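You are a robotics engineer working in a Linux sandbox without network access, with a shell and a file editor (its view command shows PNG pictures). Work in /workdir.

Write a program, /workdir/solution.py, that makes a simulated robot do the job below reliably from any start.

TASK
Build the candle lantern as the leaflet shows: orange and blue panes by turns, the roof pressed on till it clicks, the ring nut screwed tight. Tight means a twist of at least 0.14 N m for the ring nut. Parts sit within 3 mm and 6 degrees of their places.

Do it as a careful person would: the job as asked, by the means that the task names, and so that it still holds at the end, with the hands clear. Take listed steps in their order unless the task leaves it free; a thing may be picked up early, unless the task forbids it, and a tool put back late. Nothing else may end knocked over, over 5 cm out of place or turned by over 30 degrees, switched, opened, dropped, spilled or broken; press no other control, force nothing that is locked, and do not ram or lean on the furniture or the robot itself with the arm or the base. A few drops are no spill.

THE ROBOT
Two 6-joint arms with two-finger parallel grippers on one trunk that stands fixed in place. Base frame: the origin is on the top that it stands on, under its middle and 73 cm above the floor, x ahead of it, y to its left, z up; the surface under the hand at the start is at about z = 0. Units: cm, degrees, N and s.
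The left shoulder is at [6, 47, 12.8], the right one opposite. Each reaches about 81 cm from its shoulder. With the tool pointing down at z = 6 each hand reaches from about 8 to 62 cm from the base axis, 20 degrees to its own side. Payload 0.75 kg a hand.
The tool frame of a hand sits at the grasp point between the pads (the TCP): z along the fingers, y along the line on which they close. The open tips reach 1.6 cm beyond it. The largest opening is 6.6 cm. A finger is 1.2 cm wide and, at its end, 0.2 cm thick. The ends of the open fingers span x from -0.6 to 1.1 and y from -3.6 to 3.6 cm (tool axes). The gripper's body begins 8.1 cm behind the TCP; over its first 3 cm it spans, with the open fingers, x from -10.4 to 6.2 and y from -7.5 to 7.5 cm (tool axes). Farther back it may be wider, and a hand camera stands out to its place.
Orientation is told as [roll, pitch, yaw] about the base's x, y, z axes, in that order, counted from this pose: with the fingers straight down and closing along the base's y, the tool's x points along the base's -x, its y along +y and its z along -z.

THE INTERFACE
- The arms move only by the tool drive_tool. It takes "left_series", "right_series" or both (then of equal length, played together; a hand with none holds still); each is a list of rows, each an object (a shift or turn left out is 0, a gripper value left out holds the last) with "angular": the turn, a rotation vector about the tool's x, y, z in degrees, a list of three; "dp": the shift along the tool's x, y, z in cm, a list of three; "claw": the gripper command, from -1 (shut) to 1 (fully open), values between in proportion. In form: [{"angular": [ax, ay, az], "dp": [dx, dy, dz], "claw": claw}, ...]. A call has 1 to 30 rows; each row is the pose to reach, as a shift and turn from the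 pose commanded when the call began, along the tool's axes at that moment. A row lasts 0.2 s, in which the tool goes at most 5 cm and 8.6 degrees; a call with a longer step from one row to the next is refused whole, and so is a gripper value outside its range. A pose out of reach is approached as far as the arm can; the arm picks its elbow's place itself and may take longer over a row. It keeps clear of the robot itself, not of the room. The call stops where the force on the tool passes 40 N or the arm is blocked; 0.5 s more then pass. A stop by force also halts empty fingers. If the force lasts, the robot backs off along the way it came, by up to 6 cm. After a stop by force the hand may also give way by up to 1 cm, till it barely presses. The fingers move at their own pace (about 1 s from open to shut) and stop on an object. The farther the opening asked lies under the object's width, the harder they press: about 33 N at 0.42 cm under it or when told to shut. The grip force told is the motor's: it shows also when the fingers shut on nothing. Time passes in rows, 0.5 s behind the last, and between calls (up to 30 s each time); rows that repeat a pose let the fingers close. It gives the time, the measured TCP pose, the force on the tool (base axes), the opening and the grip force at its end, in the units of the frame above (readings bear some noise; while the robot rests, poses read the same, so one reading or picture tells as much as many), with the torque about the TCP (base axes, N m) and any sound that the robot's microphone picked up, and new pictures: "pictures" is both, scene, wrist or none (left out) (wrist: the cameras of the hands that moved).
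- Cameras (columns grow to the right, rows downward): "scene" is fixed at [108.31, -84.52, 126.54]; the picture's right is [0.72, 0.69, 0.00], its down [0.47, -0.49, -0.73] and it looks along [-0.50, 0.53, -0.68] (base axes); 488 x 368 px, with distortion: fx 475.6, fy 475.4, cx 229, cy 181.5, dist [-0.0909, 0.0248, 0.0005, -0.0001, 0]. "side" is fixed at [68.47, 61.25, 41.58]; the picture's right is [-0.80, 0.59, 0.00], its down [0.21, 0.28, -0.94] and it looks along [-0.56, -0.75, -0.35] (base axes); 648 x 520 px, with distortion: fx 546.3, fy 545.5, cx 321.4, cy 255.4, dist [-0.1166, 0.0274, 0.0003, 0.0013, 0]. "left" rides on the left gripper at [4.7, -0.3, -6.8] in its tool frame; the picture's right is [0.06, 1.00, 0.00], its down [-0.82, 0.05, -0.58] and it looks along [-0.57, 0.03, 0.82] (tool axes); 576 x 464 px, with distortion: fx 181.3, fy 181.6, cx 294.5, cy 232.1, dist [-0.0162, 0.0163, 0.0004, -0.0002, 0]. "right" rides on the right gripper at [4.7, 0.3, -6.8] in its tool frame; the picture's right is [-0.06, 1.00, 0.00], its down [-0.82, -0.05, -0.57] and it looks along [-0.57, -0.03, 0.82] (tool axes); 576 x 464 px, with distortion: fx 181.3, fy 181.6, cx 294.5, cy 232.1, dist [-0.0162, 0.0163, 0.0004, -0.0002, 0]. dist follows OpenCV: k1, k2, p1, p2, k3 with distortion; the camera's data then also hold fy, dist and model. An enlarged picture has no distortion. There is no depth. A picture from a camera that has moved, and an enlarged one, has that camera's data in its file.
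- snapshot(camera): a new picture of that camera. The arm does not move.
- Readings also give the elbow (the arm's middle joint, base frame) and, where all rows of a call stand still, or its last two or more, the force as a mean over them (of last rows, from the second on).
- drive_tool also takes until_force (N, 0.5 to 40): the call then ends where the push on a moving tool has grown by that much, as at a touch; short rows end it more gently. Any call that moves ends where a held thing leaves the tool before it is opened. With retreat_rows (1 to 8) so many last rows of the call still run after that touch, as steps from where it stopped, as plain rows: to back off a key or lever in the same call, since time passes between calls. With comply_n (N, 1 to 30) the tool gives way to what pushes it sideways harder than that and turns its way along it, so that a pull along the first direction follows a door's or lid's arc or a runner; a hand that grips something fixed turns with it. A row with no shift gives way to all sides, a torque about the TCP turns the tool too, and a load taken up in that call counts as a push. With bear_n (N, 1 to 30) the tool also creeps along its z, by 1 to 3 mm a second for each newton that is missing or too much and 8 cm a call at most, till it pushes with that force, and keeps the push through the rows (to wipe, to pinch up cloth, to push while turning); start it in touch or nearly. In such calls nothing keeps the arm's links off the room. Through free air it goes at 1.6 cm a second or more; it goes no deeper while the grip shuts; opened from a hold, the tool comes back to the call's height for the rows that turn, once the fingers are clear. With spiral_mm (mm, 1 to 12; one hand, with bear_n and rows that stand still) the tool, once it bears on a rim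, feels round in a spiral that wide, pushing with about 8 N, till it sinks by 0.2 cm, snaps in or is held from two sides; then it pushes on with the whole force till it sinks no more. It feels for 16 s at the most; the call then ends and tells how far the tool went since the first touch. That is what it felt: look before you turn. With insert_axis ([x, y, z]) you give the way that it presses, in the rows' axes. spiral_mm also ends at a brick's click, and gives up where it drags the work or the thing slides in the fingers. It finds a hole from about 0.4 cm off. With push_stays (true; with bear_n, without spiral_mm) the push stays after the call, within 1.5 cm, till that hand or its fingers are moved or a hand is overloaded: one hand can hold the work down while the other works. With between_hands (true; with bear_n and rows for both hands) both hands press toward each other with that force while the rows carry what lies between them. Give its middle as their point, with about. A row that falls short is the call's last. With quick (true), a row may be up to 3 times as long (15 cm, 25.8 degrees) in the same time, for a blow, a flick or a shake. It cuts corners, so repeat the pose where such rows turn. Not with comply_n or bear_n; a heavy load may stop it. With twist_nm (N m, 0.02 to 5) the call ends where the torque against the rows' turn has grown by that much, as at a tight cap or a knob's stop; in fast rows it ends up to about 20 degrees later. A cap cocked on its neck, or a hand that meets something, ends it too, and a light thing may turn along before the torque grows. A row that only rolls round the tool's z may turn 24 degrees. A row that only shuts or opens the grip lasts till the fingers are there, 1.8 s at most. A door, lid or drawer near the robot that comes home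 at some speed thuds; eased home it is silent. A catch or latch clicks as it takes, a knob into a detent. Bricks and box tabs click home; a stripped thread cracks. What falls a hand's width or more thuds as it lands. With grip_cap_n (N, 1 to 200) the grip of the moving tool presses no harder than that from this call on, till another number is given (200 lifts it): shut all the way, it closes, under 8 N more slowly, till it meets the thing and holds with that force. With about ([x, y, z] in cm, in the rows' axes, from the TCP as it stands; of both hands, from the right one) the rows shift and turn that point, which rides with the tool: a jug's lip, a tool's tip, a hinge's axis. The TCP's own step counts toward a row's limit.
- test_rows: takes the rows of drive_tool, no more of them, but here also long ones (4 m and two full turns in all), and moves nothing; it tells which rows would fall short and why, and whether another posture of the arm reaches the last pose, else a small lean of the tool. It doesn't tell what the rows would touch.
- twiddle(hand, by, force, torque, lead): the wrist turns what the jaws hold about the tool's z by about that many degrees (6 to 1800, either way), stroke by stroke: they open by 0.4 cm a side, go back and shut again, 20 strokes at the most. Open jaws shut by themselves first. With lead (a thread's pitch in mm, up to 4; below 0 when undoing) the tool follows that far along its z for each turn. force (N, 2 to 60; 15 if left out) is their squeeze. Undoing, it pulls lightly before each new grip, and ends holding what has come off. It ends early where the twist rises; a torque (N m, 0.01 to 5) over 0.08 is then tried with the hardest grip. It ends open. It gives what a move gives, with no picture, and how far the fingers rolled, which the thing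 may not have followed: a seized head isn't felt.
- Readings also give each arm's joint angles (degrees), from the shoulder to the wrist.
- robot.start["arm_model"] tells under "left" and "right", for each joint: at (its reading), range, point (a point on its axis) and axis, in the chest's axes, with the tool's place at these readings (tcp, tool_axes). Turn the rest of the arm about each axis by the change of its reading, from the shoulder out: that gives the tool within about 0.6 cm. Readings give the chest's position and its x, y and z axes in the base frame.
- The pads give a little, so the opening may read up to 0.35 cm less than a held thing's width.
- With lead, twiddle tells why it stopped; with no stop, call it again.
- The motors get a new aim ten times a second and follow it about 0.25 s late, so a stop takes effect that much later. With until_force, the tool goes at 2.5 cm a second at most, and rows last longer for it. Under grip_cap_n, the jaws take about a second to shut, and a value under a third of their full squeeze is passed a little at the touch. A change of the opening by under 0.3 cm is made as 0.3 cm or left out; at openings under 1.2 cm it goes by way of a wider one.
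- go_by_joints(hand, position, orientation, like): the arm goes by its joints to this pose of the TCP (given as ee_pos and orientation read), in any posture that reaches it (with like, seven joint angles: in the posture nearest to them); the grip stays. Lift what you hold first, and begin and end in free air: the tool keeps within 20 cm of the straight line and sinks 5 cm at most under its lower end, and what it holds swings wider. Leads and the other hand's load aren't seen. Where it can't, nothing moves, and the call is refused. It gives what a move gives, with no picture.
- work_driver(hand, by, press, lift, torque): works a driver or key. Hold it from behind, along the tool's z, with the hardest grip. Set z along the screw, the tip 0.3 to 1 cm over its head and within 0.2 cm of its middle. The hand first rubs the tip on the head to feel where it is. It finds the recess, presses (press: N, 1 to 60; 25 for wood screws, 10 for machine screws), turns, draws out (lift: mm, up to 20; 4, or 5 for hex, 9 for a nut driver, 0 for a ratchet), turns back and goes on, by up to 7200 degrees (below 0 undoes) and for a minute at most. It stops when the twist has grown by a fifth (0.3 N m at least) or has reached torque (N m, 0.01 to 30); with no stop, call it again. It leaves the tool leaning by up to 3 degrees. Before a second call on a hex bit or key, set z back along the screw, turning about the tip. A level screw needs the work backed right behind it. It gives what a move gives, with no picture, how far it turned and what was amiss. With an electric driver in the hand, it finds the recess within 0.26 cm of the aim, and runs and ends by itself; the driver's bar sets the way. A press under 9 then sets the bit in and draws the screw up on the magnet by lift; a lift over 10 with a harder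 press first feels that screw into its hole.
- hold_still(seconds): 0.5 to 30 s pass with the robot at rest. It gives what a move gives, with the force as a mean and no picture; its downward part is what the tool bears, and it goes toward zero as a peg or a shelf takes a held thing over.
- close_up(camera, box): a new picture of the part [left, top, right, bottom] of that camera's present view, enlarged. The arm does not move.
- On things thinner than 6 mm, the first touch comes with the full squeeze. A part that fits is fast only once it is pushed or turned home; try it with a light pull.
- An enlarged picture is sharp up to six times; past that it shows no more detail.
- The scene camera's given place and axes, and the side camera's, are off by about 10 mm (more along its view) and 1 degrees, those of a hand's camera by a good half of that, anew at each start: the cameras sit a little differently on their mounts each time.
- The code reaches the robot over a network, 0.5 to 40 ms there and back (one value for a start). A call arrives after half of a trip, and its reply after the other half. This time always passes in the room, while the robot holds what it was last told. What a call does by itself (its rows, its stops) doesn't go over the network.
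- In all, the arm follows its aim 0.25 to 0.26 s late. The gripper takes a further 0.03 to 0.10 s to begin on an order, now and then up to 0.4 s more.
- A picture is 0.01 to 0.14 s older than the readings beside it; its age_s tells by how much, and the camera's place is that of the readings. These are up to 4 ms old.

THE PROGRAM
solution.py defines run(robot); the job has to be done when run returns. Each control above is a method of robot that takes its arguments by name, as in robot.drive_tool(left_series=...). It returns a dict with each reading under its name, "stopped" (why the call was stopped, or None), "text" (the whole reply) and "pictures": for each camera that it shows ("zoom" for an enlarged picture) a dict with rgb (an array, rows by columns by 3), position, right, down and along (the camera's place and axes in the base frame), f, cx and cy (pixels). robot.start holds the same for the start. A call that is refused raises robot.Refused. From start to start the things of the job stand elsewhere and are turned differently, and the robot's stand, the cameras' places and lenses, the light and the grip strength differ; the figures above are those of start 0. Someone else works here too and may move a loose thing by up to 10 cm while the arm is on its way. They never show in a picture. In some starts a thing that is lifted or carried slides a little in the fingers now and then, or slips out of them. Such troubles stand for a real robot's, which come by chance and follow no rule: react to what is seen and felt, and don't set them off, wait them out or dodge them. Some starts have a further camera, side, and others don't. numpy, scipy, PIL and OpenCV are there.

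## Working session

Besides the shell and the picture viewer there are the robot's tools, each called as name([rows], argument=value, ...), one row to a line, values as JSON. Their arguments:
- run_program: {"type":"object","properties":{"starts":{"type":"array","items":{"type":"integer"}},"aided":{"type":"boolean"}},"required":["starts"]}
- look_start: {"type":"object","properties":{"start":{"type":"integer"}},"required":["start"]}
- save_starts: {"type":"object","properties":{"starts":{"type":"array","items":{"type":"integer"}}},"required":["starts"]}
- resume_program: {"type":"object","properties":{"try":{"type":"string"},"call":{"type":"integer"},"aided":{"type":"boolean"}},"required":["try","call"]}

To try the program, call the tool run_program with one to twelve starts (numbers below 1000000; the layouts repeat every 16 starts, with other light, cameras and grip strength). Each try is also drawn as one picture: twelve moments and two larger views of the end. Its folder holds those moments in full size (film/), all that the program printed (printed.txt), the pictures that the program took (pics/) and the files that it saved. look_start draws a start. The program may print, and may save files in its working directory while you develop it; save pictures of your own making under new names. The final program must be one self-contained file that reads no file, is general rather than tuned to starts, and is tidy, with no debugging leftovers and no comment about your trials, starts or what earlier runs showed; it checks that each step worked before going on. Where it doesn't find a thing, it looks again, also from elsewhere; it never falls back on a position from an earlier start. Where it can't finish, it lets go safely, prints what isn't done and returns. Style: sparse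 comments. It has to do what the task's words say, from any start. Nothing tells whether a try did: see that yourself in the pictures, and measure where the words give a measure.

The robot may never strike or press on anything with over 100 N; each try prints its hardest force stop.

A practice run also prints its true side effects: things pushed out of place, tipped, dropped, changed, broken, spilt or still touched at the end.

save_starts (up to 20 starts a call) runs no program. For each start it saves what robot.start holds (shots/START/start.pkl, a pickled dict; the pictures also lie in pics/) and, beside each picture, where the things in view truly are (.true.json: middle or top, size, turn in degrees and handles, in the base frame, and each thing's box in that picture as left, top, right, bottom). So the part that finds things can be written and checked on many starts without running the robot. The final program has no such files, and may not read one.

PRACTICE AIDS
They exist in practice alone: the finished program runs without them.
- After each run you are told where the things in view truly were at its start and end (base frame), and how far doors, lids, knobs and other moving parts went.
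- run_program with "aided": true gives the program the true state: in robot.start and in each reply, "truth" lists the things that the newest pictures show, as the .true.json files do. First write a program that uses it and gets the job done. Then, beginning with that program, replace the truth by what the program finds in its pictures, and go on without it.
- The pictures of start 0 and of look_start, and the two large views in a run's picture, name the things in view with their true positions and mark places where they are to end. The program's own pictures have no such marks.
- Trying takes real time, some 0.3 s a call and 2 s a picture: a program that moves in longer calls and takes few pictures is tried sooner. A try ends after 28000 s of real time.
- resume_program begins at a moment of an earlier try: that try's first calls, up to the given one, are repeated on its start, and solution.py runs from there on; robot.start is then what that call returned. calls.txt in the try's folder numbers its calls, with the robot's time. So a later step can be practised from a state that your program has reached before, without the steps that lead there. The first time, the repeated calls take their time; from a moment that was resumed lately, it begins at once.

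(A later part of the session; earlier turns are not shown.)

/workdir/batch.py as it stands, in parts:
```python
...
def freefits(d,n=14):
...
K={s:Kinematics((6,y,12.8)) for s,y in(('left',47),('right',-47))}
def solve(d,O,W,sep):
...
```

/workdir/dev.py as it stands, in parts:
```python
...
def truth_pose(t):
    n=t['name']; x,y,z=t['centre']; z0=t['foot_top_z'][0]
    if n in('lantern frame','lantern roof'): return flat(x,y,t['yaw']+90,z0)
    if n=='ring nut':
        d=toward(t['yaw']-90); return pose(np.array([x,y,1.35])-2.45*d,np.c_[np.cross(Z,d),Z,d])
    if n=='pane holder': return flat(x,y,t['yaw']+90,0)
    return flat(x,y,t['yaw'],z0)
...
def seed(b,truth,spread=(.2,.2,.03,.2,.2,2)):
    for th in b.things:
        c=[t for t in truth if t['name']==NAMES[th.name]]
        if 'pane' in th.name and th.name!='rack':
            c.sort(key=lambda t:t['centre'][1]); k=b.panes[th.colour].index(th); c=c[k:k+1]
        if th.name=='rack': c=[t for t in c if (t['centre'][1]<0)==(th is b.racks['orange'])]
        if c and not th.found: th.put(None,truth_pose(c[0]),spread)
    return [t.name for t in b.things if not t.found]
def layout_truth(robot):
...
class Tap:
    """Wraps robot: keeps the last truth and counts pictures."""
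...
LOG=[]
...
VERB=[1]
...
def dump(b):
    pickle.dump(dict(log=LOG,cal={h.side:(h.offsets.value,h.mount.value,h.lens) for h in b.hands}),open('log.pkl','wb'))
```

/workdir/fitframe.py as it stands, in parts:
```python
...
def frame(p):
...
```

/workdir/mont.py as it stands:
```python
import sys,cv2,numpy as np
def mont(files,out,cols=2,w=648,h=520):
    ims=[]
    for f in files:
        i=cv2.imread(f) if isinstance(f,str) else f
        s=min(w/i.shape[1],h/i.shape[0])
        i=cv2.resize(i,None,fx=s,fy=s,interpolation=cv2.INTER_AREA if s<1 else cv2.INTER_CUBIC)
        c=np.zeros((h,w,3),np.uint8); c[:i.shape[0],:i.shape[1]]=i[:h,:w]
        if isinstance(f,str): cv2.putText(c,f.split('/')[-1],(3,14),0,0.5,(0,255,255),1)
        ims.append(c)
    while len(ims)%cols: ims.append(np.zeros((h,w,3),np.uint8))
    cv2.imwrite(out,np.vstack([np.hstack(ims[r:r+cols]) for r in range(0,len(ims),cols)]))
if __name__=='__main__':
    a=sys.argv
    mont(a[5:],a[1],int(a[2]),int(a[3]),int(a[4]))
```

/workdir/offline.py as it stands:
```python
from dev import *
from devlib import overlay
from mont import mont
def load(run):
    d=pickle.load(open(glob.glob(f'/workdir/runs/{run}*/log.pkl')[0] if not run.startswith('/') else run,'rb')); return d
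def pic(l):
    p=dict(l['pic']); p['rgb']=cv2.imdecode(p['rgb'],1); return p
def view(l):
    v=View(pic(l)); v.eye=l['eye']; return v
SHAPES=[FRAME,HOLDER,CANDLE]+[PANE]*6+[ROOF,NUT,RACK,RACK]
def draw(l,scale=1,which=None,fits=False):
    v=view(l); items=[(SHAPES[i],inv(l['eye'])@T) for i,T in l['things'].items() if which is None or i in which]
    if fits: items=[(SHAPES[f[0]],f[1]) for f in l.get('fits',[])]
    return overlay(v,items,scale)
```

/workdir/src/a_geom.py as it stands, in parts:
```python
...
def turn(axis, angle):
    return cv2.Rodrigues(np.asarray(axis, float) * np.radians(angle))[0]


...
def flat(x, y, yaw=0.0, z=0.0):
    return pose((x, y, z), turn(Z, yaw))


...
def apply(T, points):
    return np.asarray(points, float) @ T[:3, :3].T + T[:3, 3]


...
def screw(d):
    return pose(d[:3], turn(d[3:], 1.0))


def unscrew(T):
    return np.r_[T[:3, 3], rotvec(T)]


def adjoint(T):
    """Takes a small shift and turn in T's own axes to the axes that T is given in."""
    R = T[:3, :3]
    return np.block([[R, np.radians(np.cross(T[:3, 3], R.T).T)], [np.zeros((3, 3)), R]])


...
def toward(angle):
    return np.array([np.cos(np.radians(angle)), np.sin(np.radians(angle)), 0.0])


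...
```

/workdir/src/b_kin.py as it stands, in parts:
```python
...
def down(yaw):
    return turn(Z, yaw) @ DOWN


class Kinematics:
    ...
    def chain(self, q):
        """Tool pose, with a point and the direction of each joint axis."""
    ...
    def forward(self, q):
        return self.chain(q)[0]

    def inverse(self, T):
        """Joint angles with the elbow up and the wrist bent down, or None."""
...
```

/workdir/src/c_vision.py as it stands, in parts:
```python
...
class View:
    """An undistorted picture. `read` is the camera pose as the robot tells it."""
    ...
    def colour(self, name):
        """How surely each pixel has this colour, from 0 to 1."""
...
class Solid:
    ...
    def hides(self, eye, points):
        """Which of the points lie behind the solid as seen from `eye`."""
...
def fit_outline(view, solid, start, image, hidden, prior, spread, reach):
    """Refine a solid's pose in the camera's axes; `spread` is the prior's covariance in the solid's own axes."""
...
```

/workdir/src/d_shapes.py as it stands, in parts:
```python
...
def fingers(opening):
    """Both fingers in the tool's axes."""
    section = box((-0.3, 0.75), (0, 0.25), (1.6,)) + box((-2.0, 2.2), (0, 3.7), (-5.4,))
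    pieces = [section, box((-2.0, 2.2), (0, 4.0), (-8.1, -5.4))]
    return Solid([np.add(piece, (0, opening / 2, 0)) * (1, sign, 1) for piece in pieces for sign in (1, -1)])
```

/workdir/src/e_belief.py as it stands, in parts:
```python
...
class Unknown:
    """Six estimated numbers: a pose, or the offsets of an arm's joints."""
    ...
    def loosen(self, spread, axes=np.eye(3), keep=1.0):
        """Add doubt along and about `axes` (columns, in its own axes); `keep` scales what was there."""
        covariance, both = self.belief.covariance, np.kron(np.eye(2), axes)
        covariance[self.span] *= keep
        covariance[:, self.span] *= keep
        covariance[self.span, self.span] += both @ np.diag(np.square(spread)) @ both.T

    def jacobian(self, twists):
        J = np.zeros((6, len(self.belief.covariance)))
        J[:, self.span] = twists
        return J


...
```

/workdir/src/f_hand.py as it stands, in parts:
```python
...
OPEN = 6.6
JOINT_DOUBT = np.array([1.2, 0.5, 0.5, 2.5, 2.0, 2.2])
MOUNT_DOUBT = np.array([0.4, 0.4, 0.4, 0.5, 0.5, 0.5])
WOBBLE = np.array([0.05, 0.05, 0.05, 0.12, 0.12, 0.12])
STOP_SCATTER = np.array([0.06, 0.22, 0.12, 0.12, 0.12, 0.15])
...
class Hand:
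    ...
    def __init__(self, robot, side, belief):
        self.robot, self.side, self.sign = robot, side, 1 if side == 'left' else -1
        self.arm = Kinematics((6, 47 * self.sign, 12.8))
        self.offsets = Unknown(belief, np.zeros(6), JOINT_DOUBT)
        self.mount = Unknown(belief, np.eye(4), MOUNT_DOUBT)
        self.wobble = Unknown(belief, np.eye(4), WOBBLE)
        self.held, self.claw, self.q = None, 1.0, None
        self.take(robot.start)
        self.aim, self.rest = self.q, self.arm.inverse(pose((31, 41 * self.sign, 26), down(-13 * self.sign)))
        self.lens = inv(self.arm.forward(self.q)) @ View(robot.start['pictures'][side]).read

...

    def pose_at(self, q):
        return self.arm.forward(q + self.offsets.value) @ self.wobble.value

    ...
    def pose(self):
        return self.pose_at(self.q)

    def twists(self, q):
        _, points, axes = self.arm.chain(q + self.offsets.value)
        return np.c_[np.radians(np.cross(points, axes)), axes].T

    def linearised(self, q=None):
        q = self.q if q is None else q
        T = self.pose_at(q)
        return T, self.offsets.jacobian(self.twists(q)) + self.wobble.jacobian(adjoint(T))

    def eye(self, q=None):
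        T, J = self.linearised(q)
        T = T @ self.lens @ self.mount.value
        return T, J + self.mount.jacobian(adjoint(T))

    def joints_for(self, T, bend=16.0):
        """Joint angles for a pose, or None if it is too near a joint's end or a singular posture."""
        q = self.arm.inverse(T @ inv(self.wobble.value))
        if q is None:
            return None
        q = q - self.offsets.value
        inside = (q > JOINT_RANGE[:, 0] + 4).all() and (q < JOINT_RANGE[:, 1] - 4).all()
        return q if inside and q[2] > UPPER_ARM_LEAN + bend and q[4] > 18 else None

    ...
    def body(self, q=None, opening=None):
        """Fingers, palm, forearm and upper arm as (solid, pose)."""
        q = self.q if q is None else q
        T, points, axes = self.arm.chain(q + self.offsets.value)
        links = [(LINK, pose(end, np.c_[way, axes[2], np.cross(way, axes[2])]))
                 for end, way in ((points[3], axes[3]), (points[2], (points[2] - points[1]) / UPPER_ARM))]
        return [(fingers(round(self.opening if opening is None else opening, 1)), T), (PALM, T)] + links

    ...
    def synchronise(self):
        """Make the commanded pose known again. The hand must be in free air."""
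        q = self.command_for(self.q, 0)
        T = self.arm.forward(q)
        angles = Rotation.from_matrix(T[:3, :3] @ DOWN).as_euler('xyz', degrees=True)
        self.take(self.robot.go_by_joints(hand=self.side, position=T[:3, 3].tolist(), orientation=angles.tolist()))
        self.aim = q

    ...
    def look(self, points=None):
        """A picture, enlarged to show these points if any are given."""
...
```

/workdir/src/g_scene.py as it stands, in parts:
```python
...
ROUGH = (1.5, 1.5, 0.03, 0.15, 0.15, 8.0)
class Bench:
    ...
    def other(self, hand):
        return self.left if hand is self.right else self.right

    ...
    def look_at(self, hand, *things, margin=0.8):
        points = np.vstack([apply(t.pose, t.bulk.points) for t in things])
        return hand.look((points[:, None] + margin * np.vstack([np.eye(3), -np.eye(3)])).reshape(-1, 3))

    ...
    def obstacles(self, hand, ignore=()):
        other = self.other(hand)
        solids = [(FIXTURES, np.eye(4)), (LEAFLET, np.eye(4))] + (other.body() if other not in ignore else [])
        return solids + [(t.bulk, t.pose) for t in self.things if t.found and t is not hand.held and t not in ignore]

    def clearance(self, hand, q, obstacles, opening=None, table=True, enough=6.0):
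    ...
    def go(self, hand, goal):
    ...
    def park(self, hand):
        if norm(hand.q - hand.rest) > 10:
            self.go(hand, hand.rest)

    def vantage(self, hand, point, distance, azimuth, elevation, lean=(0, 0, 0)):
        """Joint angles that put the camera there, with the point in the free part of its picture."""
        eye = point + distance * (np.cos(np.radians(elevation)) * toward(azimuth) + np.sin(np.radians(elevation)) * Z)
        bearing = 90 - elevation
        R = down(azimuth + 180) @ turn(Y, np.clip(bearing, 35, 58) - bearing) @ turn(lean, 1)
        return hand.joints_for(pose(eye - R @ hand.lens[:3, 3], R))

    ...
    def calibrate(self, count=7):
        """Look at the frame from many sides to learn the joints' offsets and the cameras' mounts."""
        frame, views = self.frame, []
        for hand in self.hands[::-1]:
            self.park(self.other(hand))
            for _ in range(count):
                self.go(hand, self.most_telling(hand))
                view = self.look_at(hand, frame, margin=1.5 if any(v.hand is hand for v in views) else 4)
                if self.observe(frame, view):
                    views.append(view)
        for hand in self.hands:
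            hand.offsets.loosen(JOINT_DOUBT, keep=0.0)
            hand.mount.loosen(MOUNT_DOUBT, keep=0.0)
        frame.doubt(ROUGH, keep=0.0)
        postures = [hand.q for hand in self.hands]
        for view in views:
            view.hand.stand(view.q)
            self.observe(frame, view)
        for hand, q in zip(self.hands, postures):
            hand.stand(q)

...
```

View /workdir/tmp/m1.png

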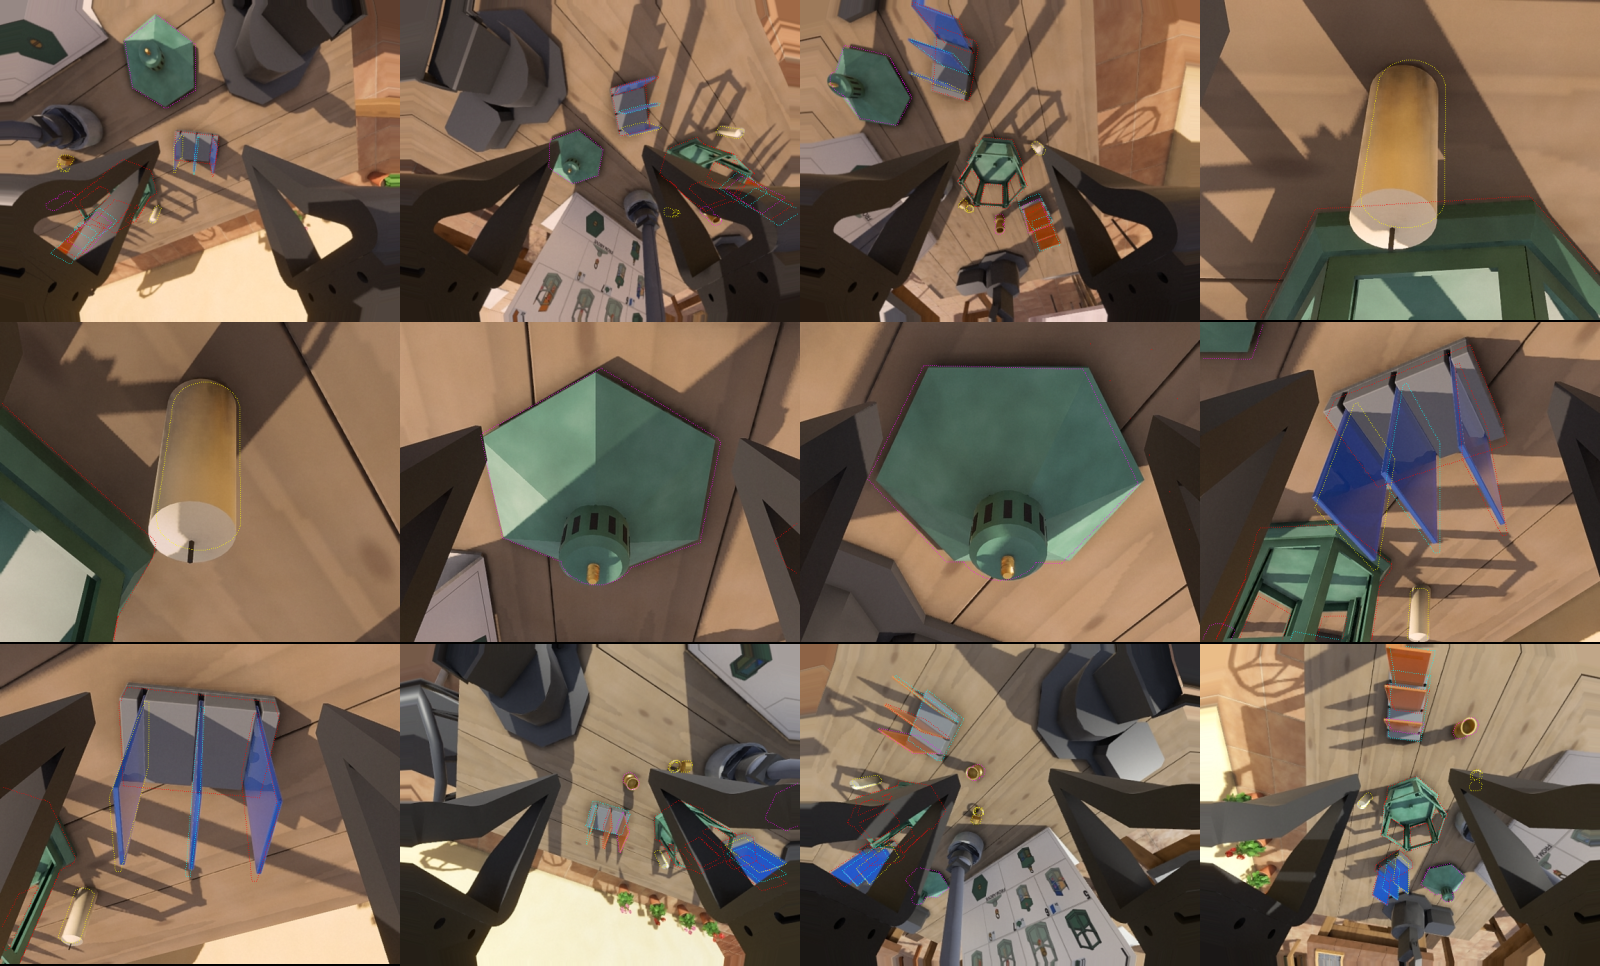

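```bash
cd /workdir && cat > batch2.py <<'EOF'
from batch import *
def data008(s):
    fr,log=pickle.load(open(f'runs/008_start{s}/log.pkl','rb')); W,L=pickle.load(open(f'tmp/cal{s}.pkl','rb'))
    O=[];cal={}
    for l in L:
        if l['n']<250 or l['e']>.8: continue
        src=[x for x in log if np.allclose(x['T'],l['T'])][0]; v=View(src['pic']); E=src['M']
        T=inv(l['cam'])@W
        f=fit_outline(v,FRAME,T,v.colour('green'),lambda p:fingers(6.6).hides(E[:3,3],apply(E,p)),T,np.diag([1,1,1,25,25,25.]),4)
        O.append((l['side'],K[l['side']].inverse(l['T']),f)); cal[l['side']]=(0,0,E)
    return dict(cal=cal),O,W
def fk(side,q,p):
    k=K[side]; T,pts,ax=k.chain(q)
    T=T.copy(); T[:3,3]+=p[0]*(pts[2]-pts[1])/30.6+p[1]*ax[3]+p[2]*ax[5]+p[3]*toward(q[0])+p[4:7]
    return T
def grav(side,q):
    _,pts,ax=K[side].chain(q); mid=[(pts[0]+pts[2])/2,(pts[2]+pts[3])/2,apply(K[side].forward(q),[-1,0,-12])]; m=[.8,.7,.7]
    return np.array([sum(m[i]*np.cross(mid[i]-pts[j],-Z)@ax[j] for i in range(3) if i>=[0,0,1,2,2,2][j]) for j in range(6)])/10
def solve2(d,O,W,free,tag):
    G=[grav(s,q) for s,q,f in O]
    Cs=[np.linalg.cholesky(np.linalg.inv(f.information)+(lambda A:A@np.diag((WOBBLE*.5)**2)@A.T)(adjoint(inv(W)@K[s].forward(q)))) for s,q,f in O]
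    sd=np.r_[JOINT_DOUBT,MOUNT_DOUBT,np.zeros(14)]; sd[12+np.array(free,int)]=.5
    sd=np.r_[sd,sd,.04,.04,.4]; act=sd>0
    def res(z):
        x=np.zeros(len(sd)); x[act]=z; out=[]
        for (side,q,f),g,c in zip(O,G,Cs):
            p=x[:26] if side=='left' else x[26:52]
            C=fk(side,q+p[:6]+p[19:25]*g,p[12:19])@d['cal'][side][2]@screw(p[6:12])
            P=f.pose.copy(); P[:3,3]*=1+p[25]*.02
            out.append(np.linalg.solve(c,unscrew(inv(P)@inv(C)@W@flat(*x[52:]))))
        return np.r_[np.ravel(out),z/sd[act]]
    r=least_squares(res,np.zeros(act.sum())); x=np.zeros(len(sd)); x[act]=r.x; fi=12+np.array(free,int)
    print('%-8s cost %.0f/%d'%(tag,2*r.cost,6*len(O)),'L',x[:3].round(2),x[fi].round(2),'R',x[26:29].round(2),x[26+fi].round(2),'F',x[52:].round(2))
for name in('010',7,13):
    if name=='010': d=load(name); O=freefits(d); W=truth_pose([t for t in d['log'][0]['truth'] if 'frame' in t['name']][0])
    else: d,O,W=data008(name)
    print(name)
    for tag,free in(('none',[]),('links',[0,1]),('radial',[3]),('base',[4,5,6]),('grav',[8,9,11]),('scale',[13])): solve2(d,O,W,free,tag)
EOF
python batch2.py
```

```text
010
none     cost 234/84 L [ 2.04 -0.86  0.87] [] R [-0.29 -0.39  0.39] [] F [0.06 0.05 0.68]
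links    cost 123/84 L [ 1.93 -0.41  0.16] [-0.11 -0.22] R [-0.19 -0.11 -0.05] [-0.17 -0.17] F [-0.05  0.03  0.7 ]
radial   cost 119/84 L [ 1.94 -0.18  0.01] [-0.4] R [-0.2   0.11 -0.19] [-0.33] F [-0.05  0.05  0.7 ]
base     cost 55/84 L [ 1.3  -0.36 -0.04] [ 0.49  0.41 -0.05] R [-0.42  0.04 -0.09] [-0.23 -0.3   0.08] F [-0.   -0.    0.29]
grav     cost 180/84 L [ 2.03 -1.48  0.47] [ 0.09  0.17 -0.32] R [-0.24 -0.82  0.37] [ 0.07  0.05 -0.68] F [0.02 0.06 0.69]
scale    cost 228/84 L [ 2.04 -0.83  0.87] [-0.08] R [-0.28 -0.36  0.43] [-0.13] F [0.05 0.05 0.68]
7
none     cost 1123/360 L [ 2.16 -0.62  0.35] [] R [-0.35 -0.38  0.39] [] F [ 0.07 -0.01  0.72]
links    cost 697/360 L [ 1.89 -0.37  0.1 ] [-0.11 -0.17] R [-0.15 -0.18  0.2 ] [-0.13 -0.23] F [-0.12 -0.03  0.68]
radial   cost 704/360 L [ 1.87 -0.23 -0.02] [-0.27] R [-0.15  0.09 -0.05] [-0.43] F [-0.14 -0.04  0.68]
base     cost 495/360 L [ 1.36 -0.33 -0.01] [ 0.46  0.4  -0.02] R [-0.43 -0.02 -0.02] [-0.23 -0.27  0.06] F [-0.   -0.    0.28]
grav     cost 970/360 L [ 2.04 -0.98  0.97] [ 0.04 -0.14 -0.11] R [-0.26 -0.9   1.6 ] [ 0.06 -0.3   0.19] F [-0.03 -0.01  0.72]
scale    cost 1081/360 L [ 2.16 -0.6   0.35] [-0.22] R [-0.33 -0.34  0.35] [-0.05] F [0.06 0.01 0.72]
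13
none     cost 583/360 L [-1.07  0.3   0.14] [] R [ 0.75 -0.01 -0.1 ] [] F [-0.01  0.18  0.69]
links    cost 418/360 L [-0.93  0.16  0.31] [0.1  0.11] R [ 0.62 -0.13 -0.01] [0.12 0.08] F [0.09 0.14 0.7 ]
radial   cost 446/360 L [-0.93  0.06  0.4 ] [0.2] R [ 0.62 -0.22  0.09] [0.18] F [0.1  0.14 0.7 ]
base     cost 347/360 L [-1.2   0.14  0.4 ] [ 0.26 -0.28  0.01] R [ 0.22 -0.16  0.11] [-0.3   0.07  0.05] F [0.   0.   0.37]
grav     cost 546/360 L [-1.02  0.48 -0.33] [-0.02  0.12  0.04] R [ 0.71  0.22 -0.13] [-0.03 -0.02  0.01] F [0.03 0.17 0.69]
scale    cost 567/360 L [-1.06  0.3   0.13] [0.12] R [ 0.74 -0.   -0.1 ] [-0.05] F [-0.01  0.17  0.7 ]
```

```bash
cd /workdir && python - <<'EOF'
s=open('src/f_hand.py').read()
s=s.replace('''JOINT_DOUBT = np.array([1.2, 0.5, 0.5, 2.5, 2.0, 2.2])
''','''BASE_DOUBT = np.array([0.35, 0.35, 0.1, 0.04, 0.04, 0.04])
JOINT_DOUBT = np.array([1.2, 0.35, 0.35, 2.5, 2.0, 2.2])
''')
s=s.replace('''WOBBLE = np.array([0.05, 0.05, 0.05, 0.12, 0.12, 0.12])''','''WOBBLE = np.array([0.04, 0.04, 0.04, 0.1, 0.1, 0.1])''')
s=s.replace('''        self.offsets = Unknown''','''        self.base = Unknown(belief, np.eye(4), BASE_DOUBT)
        self.offsets = Unknown''')
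s=s.replace('''        return self.arm.forward(q + self.offsets.value) @ self.wobble.value''','''        return self.base.value @ self.arm.forward(q + self.offsets.value) @ self.wobble.value''')
s=s.replace('''        return T, self.offsets.jacobian(self.twists(q)) + self.wobble.jacobian(adjoint(T))''','''        return T, self.base.jacobian(np.eye(6)) + self.offsets.jacobian(self.twists(q)) + self.wobble.jacobian(adjoint(T))''')
s=s.replace('''self.arm.inverse(T @ inv(self.wobble.value))''','''self.arm.inverse(inv(self.base.value) @ T @ inv(self.wobble.value))''')
s=s.replace('''        T, points, axes = self.arm.chain(q + self.offsets.value)
        links''','''        T, (_, points, axes) = self.pose_at(q), self.arm.chain(q + self.offsets.value)
        links''')
s=s.replace('''    def pose_at(self, q):''','''    def forget_calibration(self):
        for unknown, doubt in ((self.base, BASE_DOUBT), (self.offsets, JOINT_DOUBT), (self.mount, MOUNT_DOUBT)):
            unknown.loosen(doubt, keep=0.0)

    def pose_at(self, q):''')
open('src/f_hand.py','w').write(s)
s=open('src/g_scene.py').read()
s=s.replace('''            hand.offsets.loosen(JOINT_DOUBT, keep=0.0)
            hand.mount.loosen(MOUNT_DOUBT, keep=0.0)
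''','''            hand.forget_calibration()
''')
open('src/g_scene.py','w').write(s)
EOF
cat > solution.py <<'EOF'
import sys; sys.path.insert(0,'/workdir')
from dev import *
def run(robot):
    robot=Tap(robot); b=Bench(robot)
    try:
        VERB[0]=0
        print('missing',seed(b,layout_truth(robot))); b.frame.doubt(ROUGH); b.floor=0
        for h in b.hands: h.synchronise()
        b.calibrate()
        print(' '.join('%.2f/%.1f'%l['fits'][-1][2:] for l in LOG))
        for h in b.hands:
            b.park(b.other(h))
            for p,yaw in(((22,h.sign*8,30),-h.sign*90),((27,h.sign*22,30),0),((8,h.sign*22,30),-h.sign*150)):
                q=h.joints_for(pose(p,down(yaw)@turn(Y,10)))
                if q is None: print('no vantage',p); continue
                b.go(h,q); h.look(); LOG[-1]['survey']=1
            for th in (b.holder,b.candle,b.nut,b.roof,b.panes['orange'][1],b.panes['blue'][1]):
                if th.pose[1,3]*h.sign<0: continue
                mid=apply(th.pose,th.shape.middle); n=0
                for az in b.random.permutation(12)*30:
                    q=b.vantage(h,mid,18 if th.shape.radius<4 else 22,az,(55,35)[n])
                    if q is not None and b.clearance(h,q,b.obstacles(h))>3:
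                        b.go(h,q); b.look_at(h,th,margin=1.2 if th.shape is not PANE else 4); LOG[-1]['target']=b.things.index(th); n+=1
                        if n==2: break
    except Exception: traceback.print_exc(file=sys.stdout)
    dump(b)
EOF
```

```text
(no output)
```

run_program(starts=[0,2,5,6,9,12,13,15], aided=true)

```text
start 0: the program ran to its end; ended at 161 s after 75 calls; force stops 0; side effects: none; picture: runs/011_start0/film.png
truly, at the start (base frame, cm): lantern frame middle [26.4, -10.3, 5.8], turned 89.0 degrees; candle holder middle [16.8, 9.0, 2.6], turned -146.0 degrees; short candle middle [25.1, 7.9, 2.9], turned 140.0 degrees; orange pane middle [21.7, -34.5, 5.6], turned 160.0 degrees; orange pane middle [23.1, -30.8, 5.6], turned 160.0 degrees; orange pane middle [24.5, -27.0, 5.6], turned 160.0 degrees; blue pane middle [25.2, 16.9, 5.6], turned -164.0 degrees; blue pane middle [24.0, 20.7, 5.6], turned -164.0 degrees; blue pane middle [22.9, 24.6, 5.6], turned -164.0 degrees; lantern roof middle [4.3, 16.1, 4.2], turned 95.0 degrees; ring nut middle [6.8, -15.7, 1.4], turned 129.0 degrees; pane holder middle [24.1, 20.6, 1.3], turned 106.0 degrees; pane holder middle [23.2, -30.7, 1.3], turned 70.0 degrees
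truly, at the end (base frame, cm): lantern frame middle [26.4, -10.3, 5.8], turned 89.0 degrees; candle holder middle [16.8, 9.0, 2.6], turned -146.0 degrees; short candle middle [25.1, 7.9, 2.9], turned 140.0 degrees; orange pane middle [21.7, -34.5, 5.6], turned 160.0 degrees; orange pane middle [23.1, -30.8, 5.6], turned 160.0 degrees; orange pane middle [24.5, -27.0, 5.6], turned 160.0 degrees; blue pane middle [25.2, 16.9, 5.6], turned -164.0 degrees; blue pane middle [24.0, 20.7, 5.6], turned -164.0 degrees; blue pane middle [22.9, 24.6, 5.6], turned -164.0 degrees; lantern roof middle [4.3, 16.1, 4.2], turned 95.0 degrees; ring nut middle [6.8, -15.7, 1.4], turned 129.0 degrees; pane holder middle [23.2, -30.7, 1.3], turned 70.0 degrees; pane holder middle [24.1, 20.6, 1.3], turned 106.0 degrees
missing []
1.00/0.1 0.99/0.5 1.00/1.5 1.00/1.4 0.99/1.0 0.99/1.0 1.00/0.8 0.90/0.1 1.00/1.0 0.99/0.9 1.00/0.9 0.90/0.9 0.98/1.7 0.93/0.6
no vantage (22, 8, 30)

start 2: the program ran to its end; ended at 152 s after 72 calls; force stops 0; side effects: none; picture: runs/011_start2/film.png
truly, at the start (base frame, cm): lantern frame middle [22.7, 0.2, 5.8], turned 170.0 degrees; candle holder middle [24.7, -26.3, 2.6], turned -91.0 degrees; short candle middle [27.0, 14.2, 2.9], turned 65.0 degrees; orange pane middle [15.3, -33.9, 5.6], turned 177.0 degrees; orange pane middle [15.5, -29.9, 5.6], turned 177.0 degrees; orange pane middle [15.7, -25.9, 5.6], turned 177.0 degrees; blue pane middle [23.4, 21.4, 5.6], turned 154.0 degrees; blue pane middle [25.1, 25.0, 5.6], turned 154.0 degrees; blue pane middle [26.9, 28.6, 5.6], turned 154.0 degrees; lantern roof middle [4.5, 23.8, 4.2], turned -92.0 degrees; ring nut middle [8.7, -18.4, 1.4], turned -51.0 degrees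; pane holder middle [25.1, 24.9, 1.3], turned 64.0 degrees; pane holder middle [15.5, -29.8, 1.3], turned 87.0 degrees
truly, at the end (base frame, cm): lantern frame middle [22.7, 0.2, 5.8], turned 170.0 degrees; candle holder middle [24.7, -26.3, 2.6], turned -91.0 degrees; short candle middle [27.0, 14.2, 2.9], turned 65.0 degrees; orange pane middle [15.3, -33.9, 5.6], turned 177.0 degrees; orange pane middle [15.5, -29.9, 5.6], turned 177.0 degrees; orange pane middle [15.7, -25.9, 5.6], turned 177.0 degrees; blue pane middle [23.4, 21.4, 5.6], turned 154.0 degrees; blue pane middle [25.1, 25.0, 5.6], turned 154.0 degrees; blue pane middle [26.9, 28.6, 5.6], turned 154.0 degrees; lantern roof middle [4.5, 23.8, 4.2], turned -92.0 degrees; ring nut middle [8.7, -18.4, 1.4], turned -51.0 degrees; pane holder middle [15.5, -29.8, 1.3], turned 87.0 degrees; leaflet middle [-16.4, -4.0, 13.3], turned 90.0 degrees; pane holder middle [25.1, 24.9, 1.3], turned 64.0 degrees
missing []
1.00/0.1 0.97/0.6 0.98/1.1 0.99/1.7 1.00/0.8 0.95/1.6 0.99/1.0 0.97/0.3 0.99/1.3 0.99/1.6 0.99/1.3 0.99/1.2 0.99/1.1 0.98/1.2
no vantage (22, -8, 30)

start 5: the program ran to its end; ended at 151 s after 73 calls; force stops 0; side effects: none; picture: runs/011_start5/film.png
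truly, at the start (base frame, cm): lantern frame middle [14.6, 4.9, 5.8], turned 91.0 degrees; candle holder middle [18.0, -10.3, 2.6], turned 155.0 degrees; short candle middle [28.9, 5.9, 2.9], turned 14.0 degrees; orange pane middle [24.7, -30.6, 5.6], turned -146.0 degrees; orange pane middle [22.5, -27.3, 5.6], turned -146.0 degrees; orange pane middle [20.3, -24.0, 5.6], turned -146.0 degrees; blue pane middle [27.5, 24.8, 5.6], turned -170.0 degrees; blue pane middle [26.8, 28.7, 5.6], turned -170.0 degrees; blue pane middle [26.1, 32.6, 5.6], turned -170.0 degrees; lantern roof middle [-1.0, 21.0, 4.2], turned 90.0 degrees; ring nut middle [10.4, -8.1, 1.4], turned 115.0 degrees; pane holder middle [26.8, 28.6, 1.3], turned 100.0 degrees; pane holder middle [22.4, -27.2, 1.3], turned 124.0 degrees
truly, at the end (base frame, cm): lantern frame middle [14.6, 4.9, 5.8], turned 91.0 degrees; candle holder middle [18.0, -10.3, 2.6], turned 155.0 degrees; short candle middle [28.9, 5.9, 2.9], turned 14.0 degrees; orange pane middle [24.7, -30.6, 5.6], turned -146.0 degrees; orange pane middle [22.5, -27.3, 5.6], turned -146.0 degrees; orange pane middle [20.3, -24.0, 5.6], turned -146.0 degrees; blue pane middle [27.5, 24.8, 5.6], turned -170.0 degrees; blue pane middle [26.8, 28.7, 5.6], turned -170.0 degrees; blue pane middle [26.1, 32.6, 5.6], turned -170.0 degrees; lantern roof middle [-1.0, 21.0, 4.2], turned 90.0 degrees; ring nut middle [10.4, -8.1, 1.4], turned 115.0 degrees; pane holder middle [22.4, -27.2, 1.3], turned 124.0 degrees; pane holder middle [26.8, 28.6, 1.3], turned 100.0 degrees; leaflet middle [-19.9, 0.9, 13.3], turned 92.0 degrees
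missing []
0.98/0.1 0.77/0.9 0.98/1.3 0.99/1.4 0.93/1.0 0.99/1.6 1.00/1.0 0.95/0.6 1.00/2.6 1.00/2.3 0.99/1.9 0.98/1.1 0.90/0.7 1.00/1.9
no vantage (22, -8, 30)

start 6: the program ran to its end; ended at 142 s after 69 calls; force stops 0; side effects: none; picture: runs/011_start6/film.png
truly, at the start (base frame, cm): lantern frame middle [27.9, -11.5, 5.8], turned 171.0 degrees; candle holder middle [-8.2, -17.4, 2.6], turned -171.0 degrees; short candle middle [24.7, 2.0, 2.9], turned 125.0 degrees; orange pane middle [6.5, -29.6, 5.6], turned 173.0 degrees; orange pane middle [7.0, -25.6, 5.6], turned 173.0 degrees; orange pane middle [7.5, -21.6, 5.6], turned 173.0 degrees; blue pane middle [14.6, 17.3, 5.6], turned 148.0 degrees; blue pane middle [16.7, 20.7, 5.6], turned 148.0 degrees; blue pane middle [18.9, 24.1, 5.6], turned 148.0 degrees; lantern roof middle [-3.0, 14.8, 4.2], turned 92.0 degrees; ring nut middle [14.2, 3.3, 1.4], turned 147.0 degrees; pane holder middle [16.7, 20.6, 1.3], turned 58.0 degrees; pane holder middle [7.0, -25.5, 1.3], turned 83.0 degrees
truly, at the end (base frame, cm): lantern frame middle [27.9, -11.5, 5.8], turned 171.0 degrees; candle holder middle [-8.2, -17.4, 2.6], turned -171.0 degrees; short candle middle [24.7, 2.0, 2.9], turned 125.0 degrees; orange pane middle [6.5, -29.6, 5.6], turned 173.0 degrees; orange pane middle [7.0, -25.6, 5.6], turned 173.0 degrees; orange pane middle [7.5, -21.6, 5.6], turned 173.0 degrees; blue pane middle [14.6, 17.3, 5.6], turned 148.0 degrees; blue pane middle [16.7, 20.7, 5.6], turned 148.0 degrees; blue pane middle [18.9, 24.1, 5.6], turned 148.0 degrees; lantern roof middle [-3.0, 14.8, 4.2], turned 92.0 degrees; ring nut middle [14.2, 3.3, 1.4], turned 147.0 degrees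; pane holder middle [7.0, -25.5, 1.3], turned 83.0 degrees; leaflet middle [-22.2, -7.5, 13.3], turned 90.0 degrees; pane holder middle [16.7, 20.6, 1.3], turned 58.0 degrees
missing []
0.98/0.1 1.00/0.9 1.00/1.1 1.00/1.2 1.00/0.9 0.99/1.4 1.00/1.3 0.94/0.1 1.00/0.2 1.00/0.6 0.97/0.8 0.94/0.8 1.00/0.8 1.00/1.3
no vantage (22, 8, 30)
no vantage (22, -8, 30)

start 9: the program ran to its end; ended at 145 s after 73 calls; force stops 0; side effects: none; picture: runs/011_start9/film.png
truly, at the start (base frame, cm): lantern frame middle [27.5, -6.3, 5.8], turned 75.0 degrees; candle holder middle [-4.6, -17.8, 2.6], turned -134.0 degrees; short candle middle [31.2, 9.2, 2.9], turned -54.0 degrees; orange pane middle [23.4, -28.9, 5.6], turned -155.0 degrees; orange pane middle [21.7, -25.3, 5.6], turned -155.0 degrees; orange pane middle [20.0, -21.6, 5.6], turned -155.0 degrees; blue pane middle [16.4, 16.1, 5.6], turned -161.0 degrees; blue pane middle [15.0, 19.8, 5.6], turned -161.0 degrees; blue pane middle [13.7, 23.6, 5.6], turned -161.0 degrees; lantern roof middle [-0.3, 15.1, 4.2], turned 85.0 degrees; ring nut middle [2.0, -17.2, 1.4], turned -104.0 degrees; pane holder middle [21.7, -25.2, 1.3], turned 115.0 degrees; pane holder middle [15.1, 19.7, 1.3], turned 109.0 degrees
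truly, at the end (base frame, cm): lantern frame middle [27.5, -6.3, 5.8], turned 75.0 degrees; candle holder middle [-4.6, -17.8, 2.6], turned -134.0 degrees; short candle middle [31.2, 9.2, 2.9], turned -54.0 degrees; orange pane middle [23.4, -28.9, 5.6], turned -155.0 degrees; orange pane middle [21.7, -25.3, 5.6], turned -155.0 degrees; orange pane middle [20.0, -21.6, 5.6], turned -155.0 degrees; blue pane middle [16.4, 16.1, 5.6], turned -161.0 degrees; blue pane middle [15.0, 19.8, 5.6], turned -161.0 degrees; blue pane middle [13.7, 23.6, 5.6], turned -161.0 degrees; lantern roof middle [-0.3, 15.1, 4.2], turned 85.0 degrees; ring nut middle [2.0, -17.2, 1.4], turned -104.0 degrees; pane holder middle [21.7, -25.2, 1.3], turned 115.0 degrees; pane holder middle [15.1, 19.7, 1.3], turned 109.0 degrees
missing []
0.99/0.1 0.99/1.1 0.96/1.6 0.96/1.5 0.99/1.1 1.00/1.1 0.99/1.6 0.97/0.4 0.96/1.3 0.97/2.0 0.95/2.1 0.95/1.3 0.99/1.8 0.99/1.4
no vantage (22, 8, 30)
no vantage (22, -8, 30)

start 12: the program ran to its end; ended at 147 s after 71 calls; force stops 0; side effects: none; picture: runs/011_start12/film.png
truly, at the start (base frame, cm): lantern frame middle [21.9, -4.8, 5.8], turned 171.0 degrees; candle holder middle [15.8, -36.3, 2.6], turned -108.0 degrees; short candle middle [14.0, 9.5, 2.9], turned -46.0 degrees; orange pane middle [14.6, -26.7, 5.6], turned -170.0 degrees; orange pane middle [13.9, -22.8, 5.6], turned -170.0 degrees; orange pane middle [13.2, -18.8, 5.6], turned -170.0 degrees; blue pane middle [25.7, 32.5, 5.6], turned 167.0 degrees; blue pane middle [26.6, 36.4, 5.6], turned 167.0 degrees; blue pane middle [27.5, 40.3, 5.6], turned 167.0 degrees; lantern roof middle [4.7, 26.4, 4.2], turned 96.0 degrees; ring nut middle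 [8.5, -5.4, 1.4], turned -33.0 degrees; pane holder middle [26.6, 36.3, 1.3], turned 77.0 degrees; pane holder middle [13.9, -22.6, 1.3], turned 100.0 degrees
truly, at the end (base frame, cm): lantern frame middle [21.9, -4.8, 5.8], turned 171.0 degrees; candle holder middle [15.8, -36.3, 2.6], turned -108.0 degrees; short candle middle [14.0, 9.5, 2.9], turned -46.0 degrees; orange pane middle [14.6, -26.7, 5.6], turned -170.0 degrees; orange pane middle [13.9, -22.8, 5.6], turned -170.0 degrees; orange pane middle [13.2, -18.8, 5.6], turned -170.0 degrees; blue pane middle [25.7, 32.5, 5.6], turned 167.0 degrees; blue pane middle [26.6, 36.4, 5.6], turned 167.0 degrees; blue pane middle [27.5, 40.3, 5.6], turned 167.0 degrees; lantern roof middle [4.7, 26.4, 4.2], turned 96.0 degrees; ring nut middle [8.5, -5.4, 1.4], turned -33.0 degrees; pane holder middle [13.9, -22.6, 1.3], turned 100.0 degrees; pane holder middle [26.6, 36.3, 1.3], turned 77.0 degrees; leaflet middle [-17.3, 5.6, 13.3], turned 91.0 degrees
missing []
1.00/0.1 0.96/1.0 0.99/1.3 0.00/0.0 1.00/0.8 0.99/0.8 1.00/1.0 0.94/0.4 1.00/1.7 0.99/1.5 0.00/0.0 0.94/2.3 1.00/0.9 0.00/0.0
no vantage (22, 8, 30)
no vantage (22, -8, 30)

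start 13: the program ran to its end; ended at 151 s after 74 calls; force stops 0; side effects: none; picture: runs/011_start13/film.png
truly, at the start (base frame, cm): lantern frame middle [18.8, -0.7, 5.8], turned -67.0 degrees; candle holder middle [2.3, -25.6, 2.6], turned -122.0 degrees; short candle middle [4.8, 9.6, 2.9], turned 90.0 degrees; orange pane middle [24.3, -30.5, 5.6], turned -151.0 degrees; orange pane middle [22.4, -27.0, 5.6], turned -151.0 degrees; orange pane middle [20.5, -23.5, 5.6], turned -151.0 degrees; blue pane middle [20.7, 25.7, 5.6], turned 164.0 degrees; blue pane middle [21.8, 29.6, 5.6], turned 164.0 degrees; blue pane middle [22.9, 33.4, 5.6], turned 164.0 degrees; lantern roof middle [1.3, 21.9, 4.2], turned 89.0 degrees; ring nut middle [4.7, -9.7, 1.4], turned -142.0 degrees; pane holder middle [21.8, 29.5, 1.3], turned 74.0 degrees; pane holder middle [22.4, -26.9, 1.3], turned 119.0 degrees
truly, at the end (base frame, cm): lantern frame middle [18.8, -0.7, 5.8], turned -67.0 degrees; candle holder middle [2.3, -25.6, 2.6], turned -122.0 degrees; short candle middle [4.8, 9.6, 2.9], turned 90.0 degrees; orange pane middle [24.3, -30.5, 5.6], turned -151.0 degrees; orange pane middle [22.4, -27.0, 5.6], turned -151.0 degrees; orange pane middle [20.5, -23.5, 5.6], turned -151.0 degrees; blue pane middle [20.7, 25.7, 5.6], turned 164.0 degrees; blue pane middle [21.8, 29.6, 5.6], turned 164.0 degrees; blue pane middle [22.9, 33.4, 5.6], turned 164.0 degrees; lantern roof middle [1.3, 21.9, 4.2], turned 89.0 degrees; ring nut middle [4.7, -9.7, 1.4], turned -142.0 degrees; pane holder middle [22.4, -26.9, 1.3], turned 119.0 degrees; pane holder middle [21.8, 29.5, 1.3], turned 74.0 degrees; leaflet middle [-20.9, -1.7, 13.3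], turned 94.0 degrees
missing []
1.00/0.1 0.97/1.3 0.95/1.3 0.96/2.7 0.98/1.5 0.89/1.5 0.99/1.1 1.00/0.2 1.00/1.3 1.00/1.3 1.00/1.0 0.00/0.0 1.00/0.7 1.00/1.7
no vantage (22, 8, 30)
no vantage (22, -8, 30)

start 15: the program ran to its end; ended at 149 s after 73 calls; force stops 0; side effects: none; picture: runs/011_start15/film.png
truly, at the start (base frame, cm): lantern frame middle [27.0, -6.3, 5.8], turned -55.0 degrees; candle holder middle [27.3, -29.8, 2.6], turned -81.0 degrees; short candle middle [19.0, 14.5, 2.9], turned 107.0 degrees; orange pane middle [9.7, -33.4, 5.6], turned -161.0 degrees; orange pane middle [8.4, -29.6, 5.6], turned -161.0 degrees; orange pane middle [7.1, -25.8, 5.6], turned -161.0 degrees; blue pane middle [21.1, 27.5, 5.6], turned 167.0 degrees; blue pane middle [22.0, 31.4, 5.6], turned 167.0 degrees; blue pane middle [22.9, 35.3, 5.6], turned 167.0 degrees; lantern roof middle [-1.2, 21.7, 4.2], turned 89.0 degrees; ring nut middle [2.3, -9.7, 1.4], turned -121.0 degrees; pane holder middle [22.0, 31.2, 1.3], turned 77.0 degrees; pane holder middle [8.3, -29.5, 1.3], turned 109.0 degrees
truly, at the end (base frame, cm): lantern frame middle [27.0, -6.3, 5.8], turned -55.0 degrees; candle holder middle [27.3, -29.8, 2.6], turned -81.0 degrees; short candle middle [19.0, 14.5, 2.9], turned 107.0 degrees; orange pane middle [9.7, -33.4, 5.6], turned -161.0 degrees; orange pane middle [8.4, -29.6, 5.6], turned -161.0 degrees; orange pane middle [7.1, -25.8, 5.6], turned -161.0 degrees; blue pane middle [21.1, 27.5, 5.6], turned 167.0 degrees; blue pane middle [22.0, 31.4, 5.6], turned 167.0 degrees; blue pane middle [22.9, 35.3, 5.6], turned 167.0 degrees; lantern roof middle [-1.2, 21.7, 4.2], turned 89.0 degrees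; ring nut middle [2.3, -9.7, 1.4], turned -121.0 degrees; pane holder middle [8.3, -29.5, 1.3], turned 109.0 degrees; leaflet middle [-20.6, -2.7, 13.3], turned 89.0 degrees; pane holder middle [22.0, 31.2, 1.3], turned 77.0 degrees
missing []
1.00/0.1 1.00/0.1 1.00/0.5 1.00/1.3 1.00/1.1 0.94/1.0 0.99/0.7 1.00/0.2 1.00/0.9 1.00/1.6 0.96/1.6 0.97/1.1 1.00/1.0 1.00/1.5
no vantage (22, 8, 30)
no vantage (22, -8, 30)
```

```bash
cd /workdir && python - <<'EOF'
from offline import *
ims=[]
for s in (0,2,5,6,9,12,13,15):
    d=load(f'011_start{s}/..//011_start{s}' if False else f'/workdir/runs/011_start{s}/log.pkl'); L=d['log']
    for t in (1,10,2):
        c=[l for l in L if l.get('target')==t]
        for k in range(2):
            ims.append(pic(c[k])['rgb'][40:420,98:478,::-1] if k<len(c) else np.zeros((10,10,3),np.uint8))
    if s in(12,13): print(s,[(i,l['eye'][:3,3].round(0).tolist()) for i,l in enumerate(L[:14]) if l['fits'][-1][2]==0])
mont(ims,'tmp/m1.png',6,190,190)
EOF
```

```text
12 [(3, [18.0, 4.0, 35.0]), (10, [11.0, -7.0, 34.0]), (13, [14.0, 13.0, 32.0])]
13 [(11, [8.0, 10.0, 33.0])]
```

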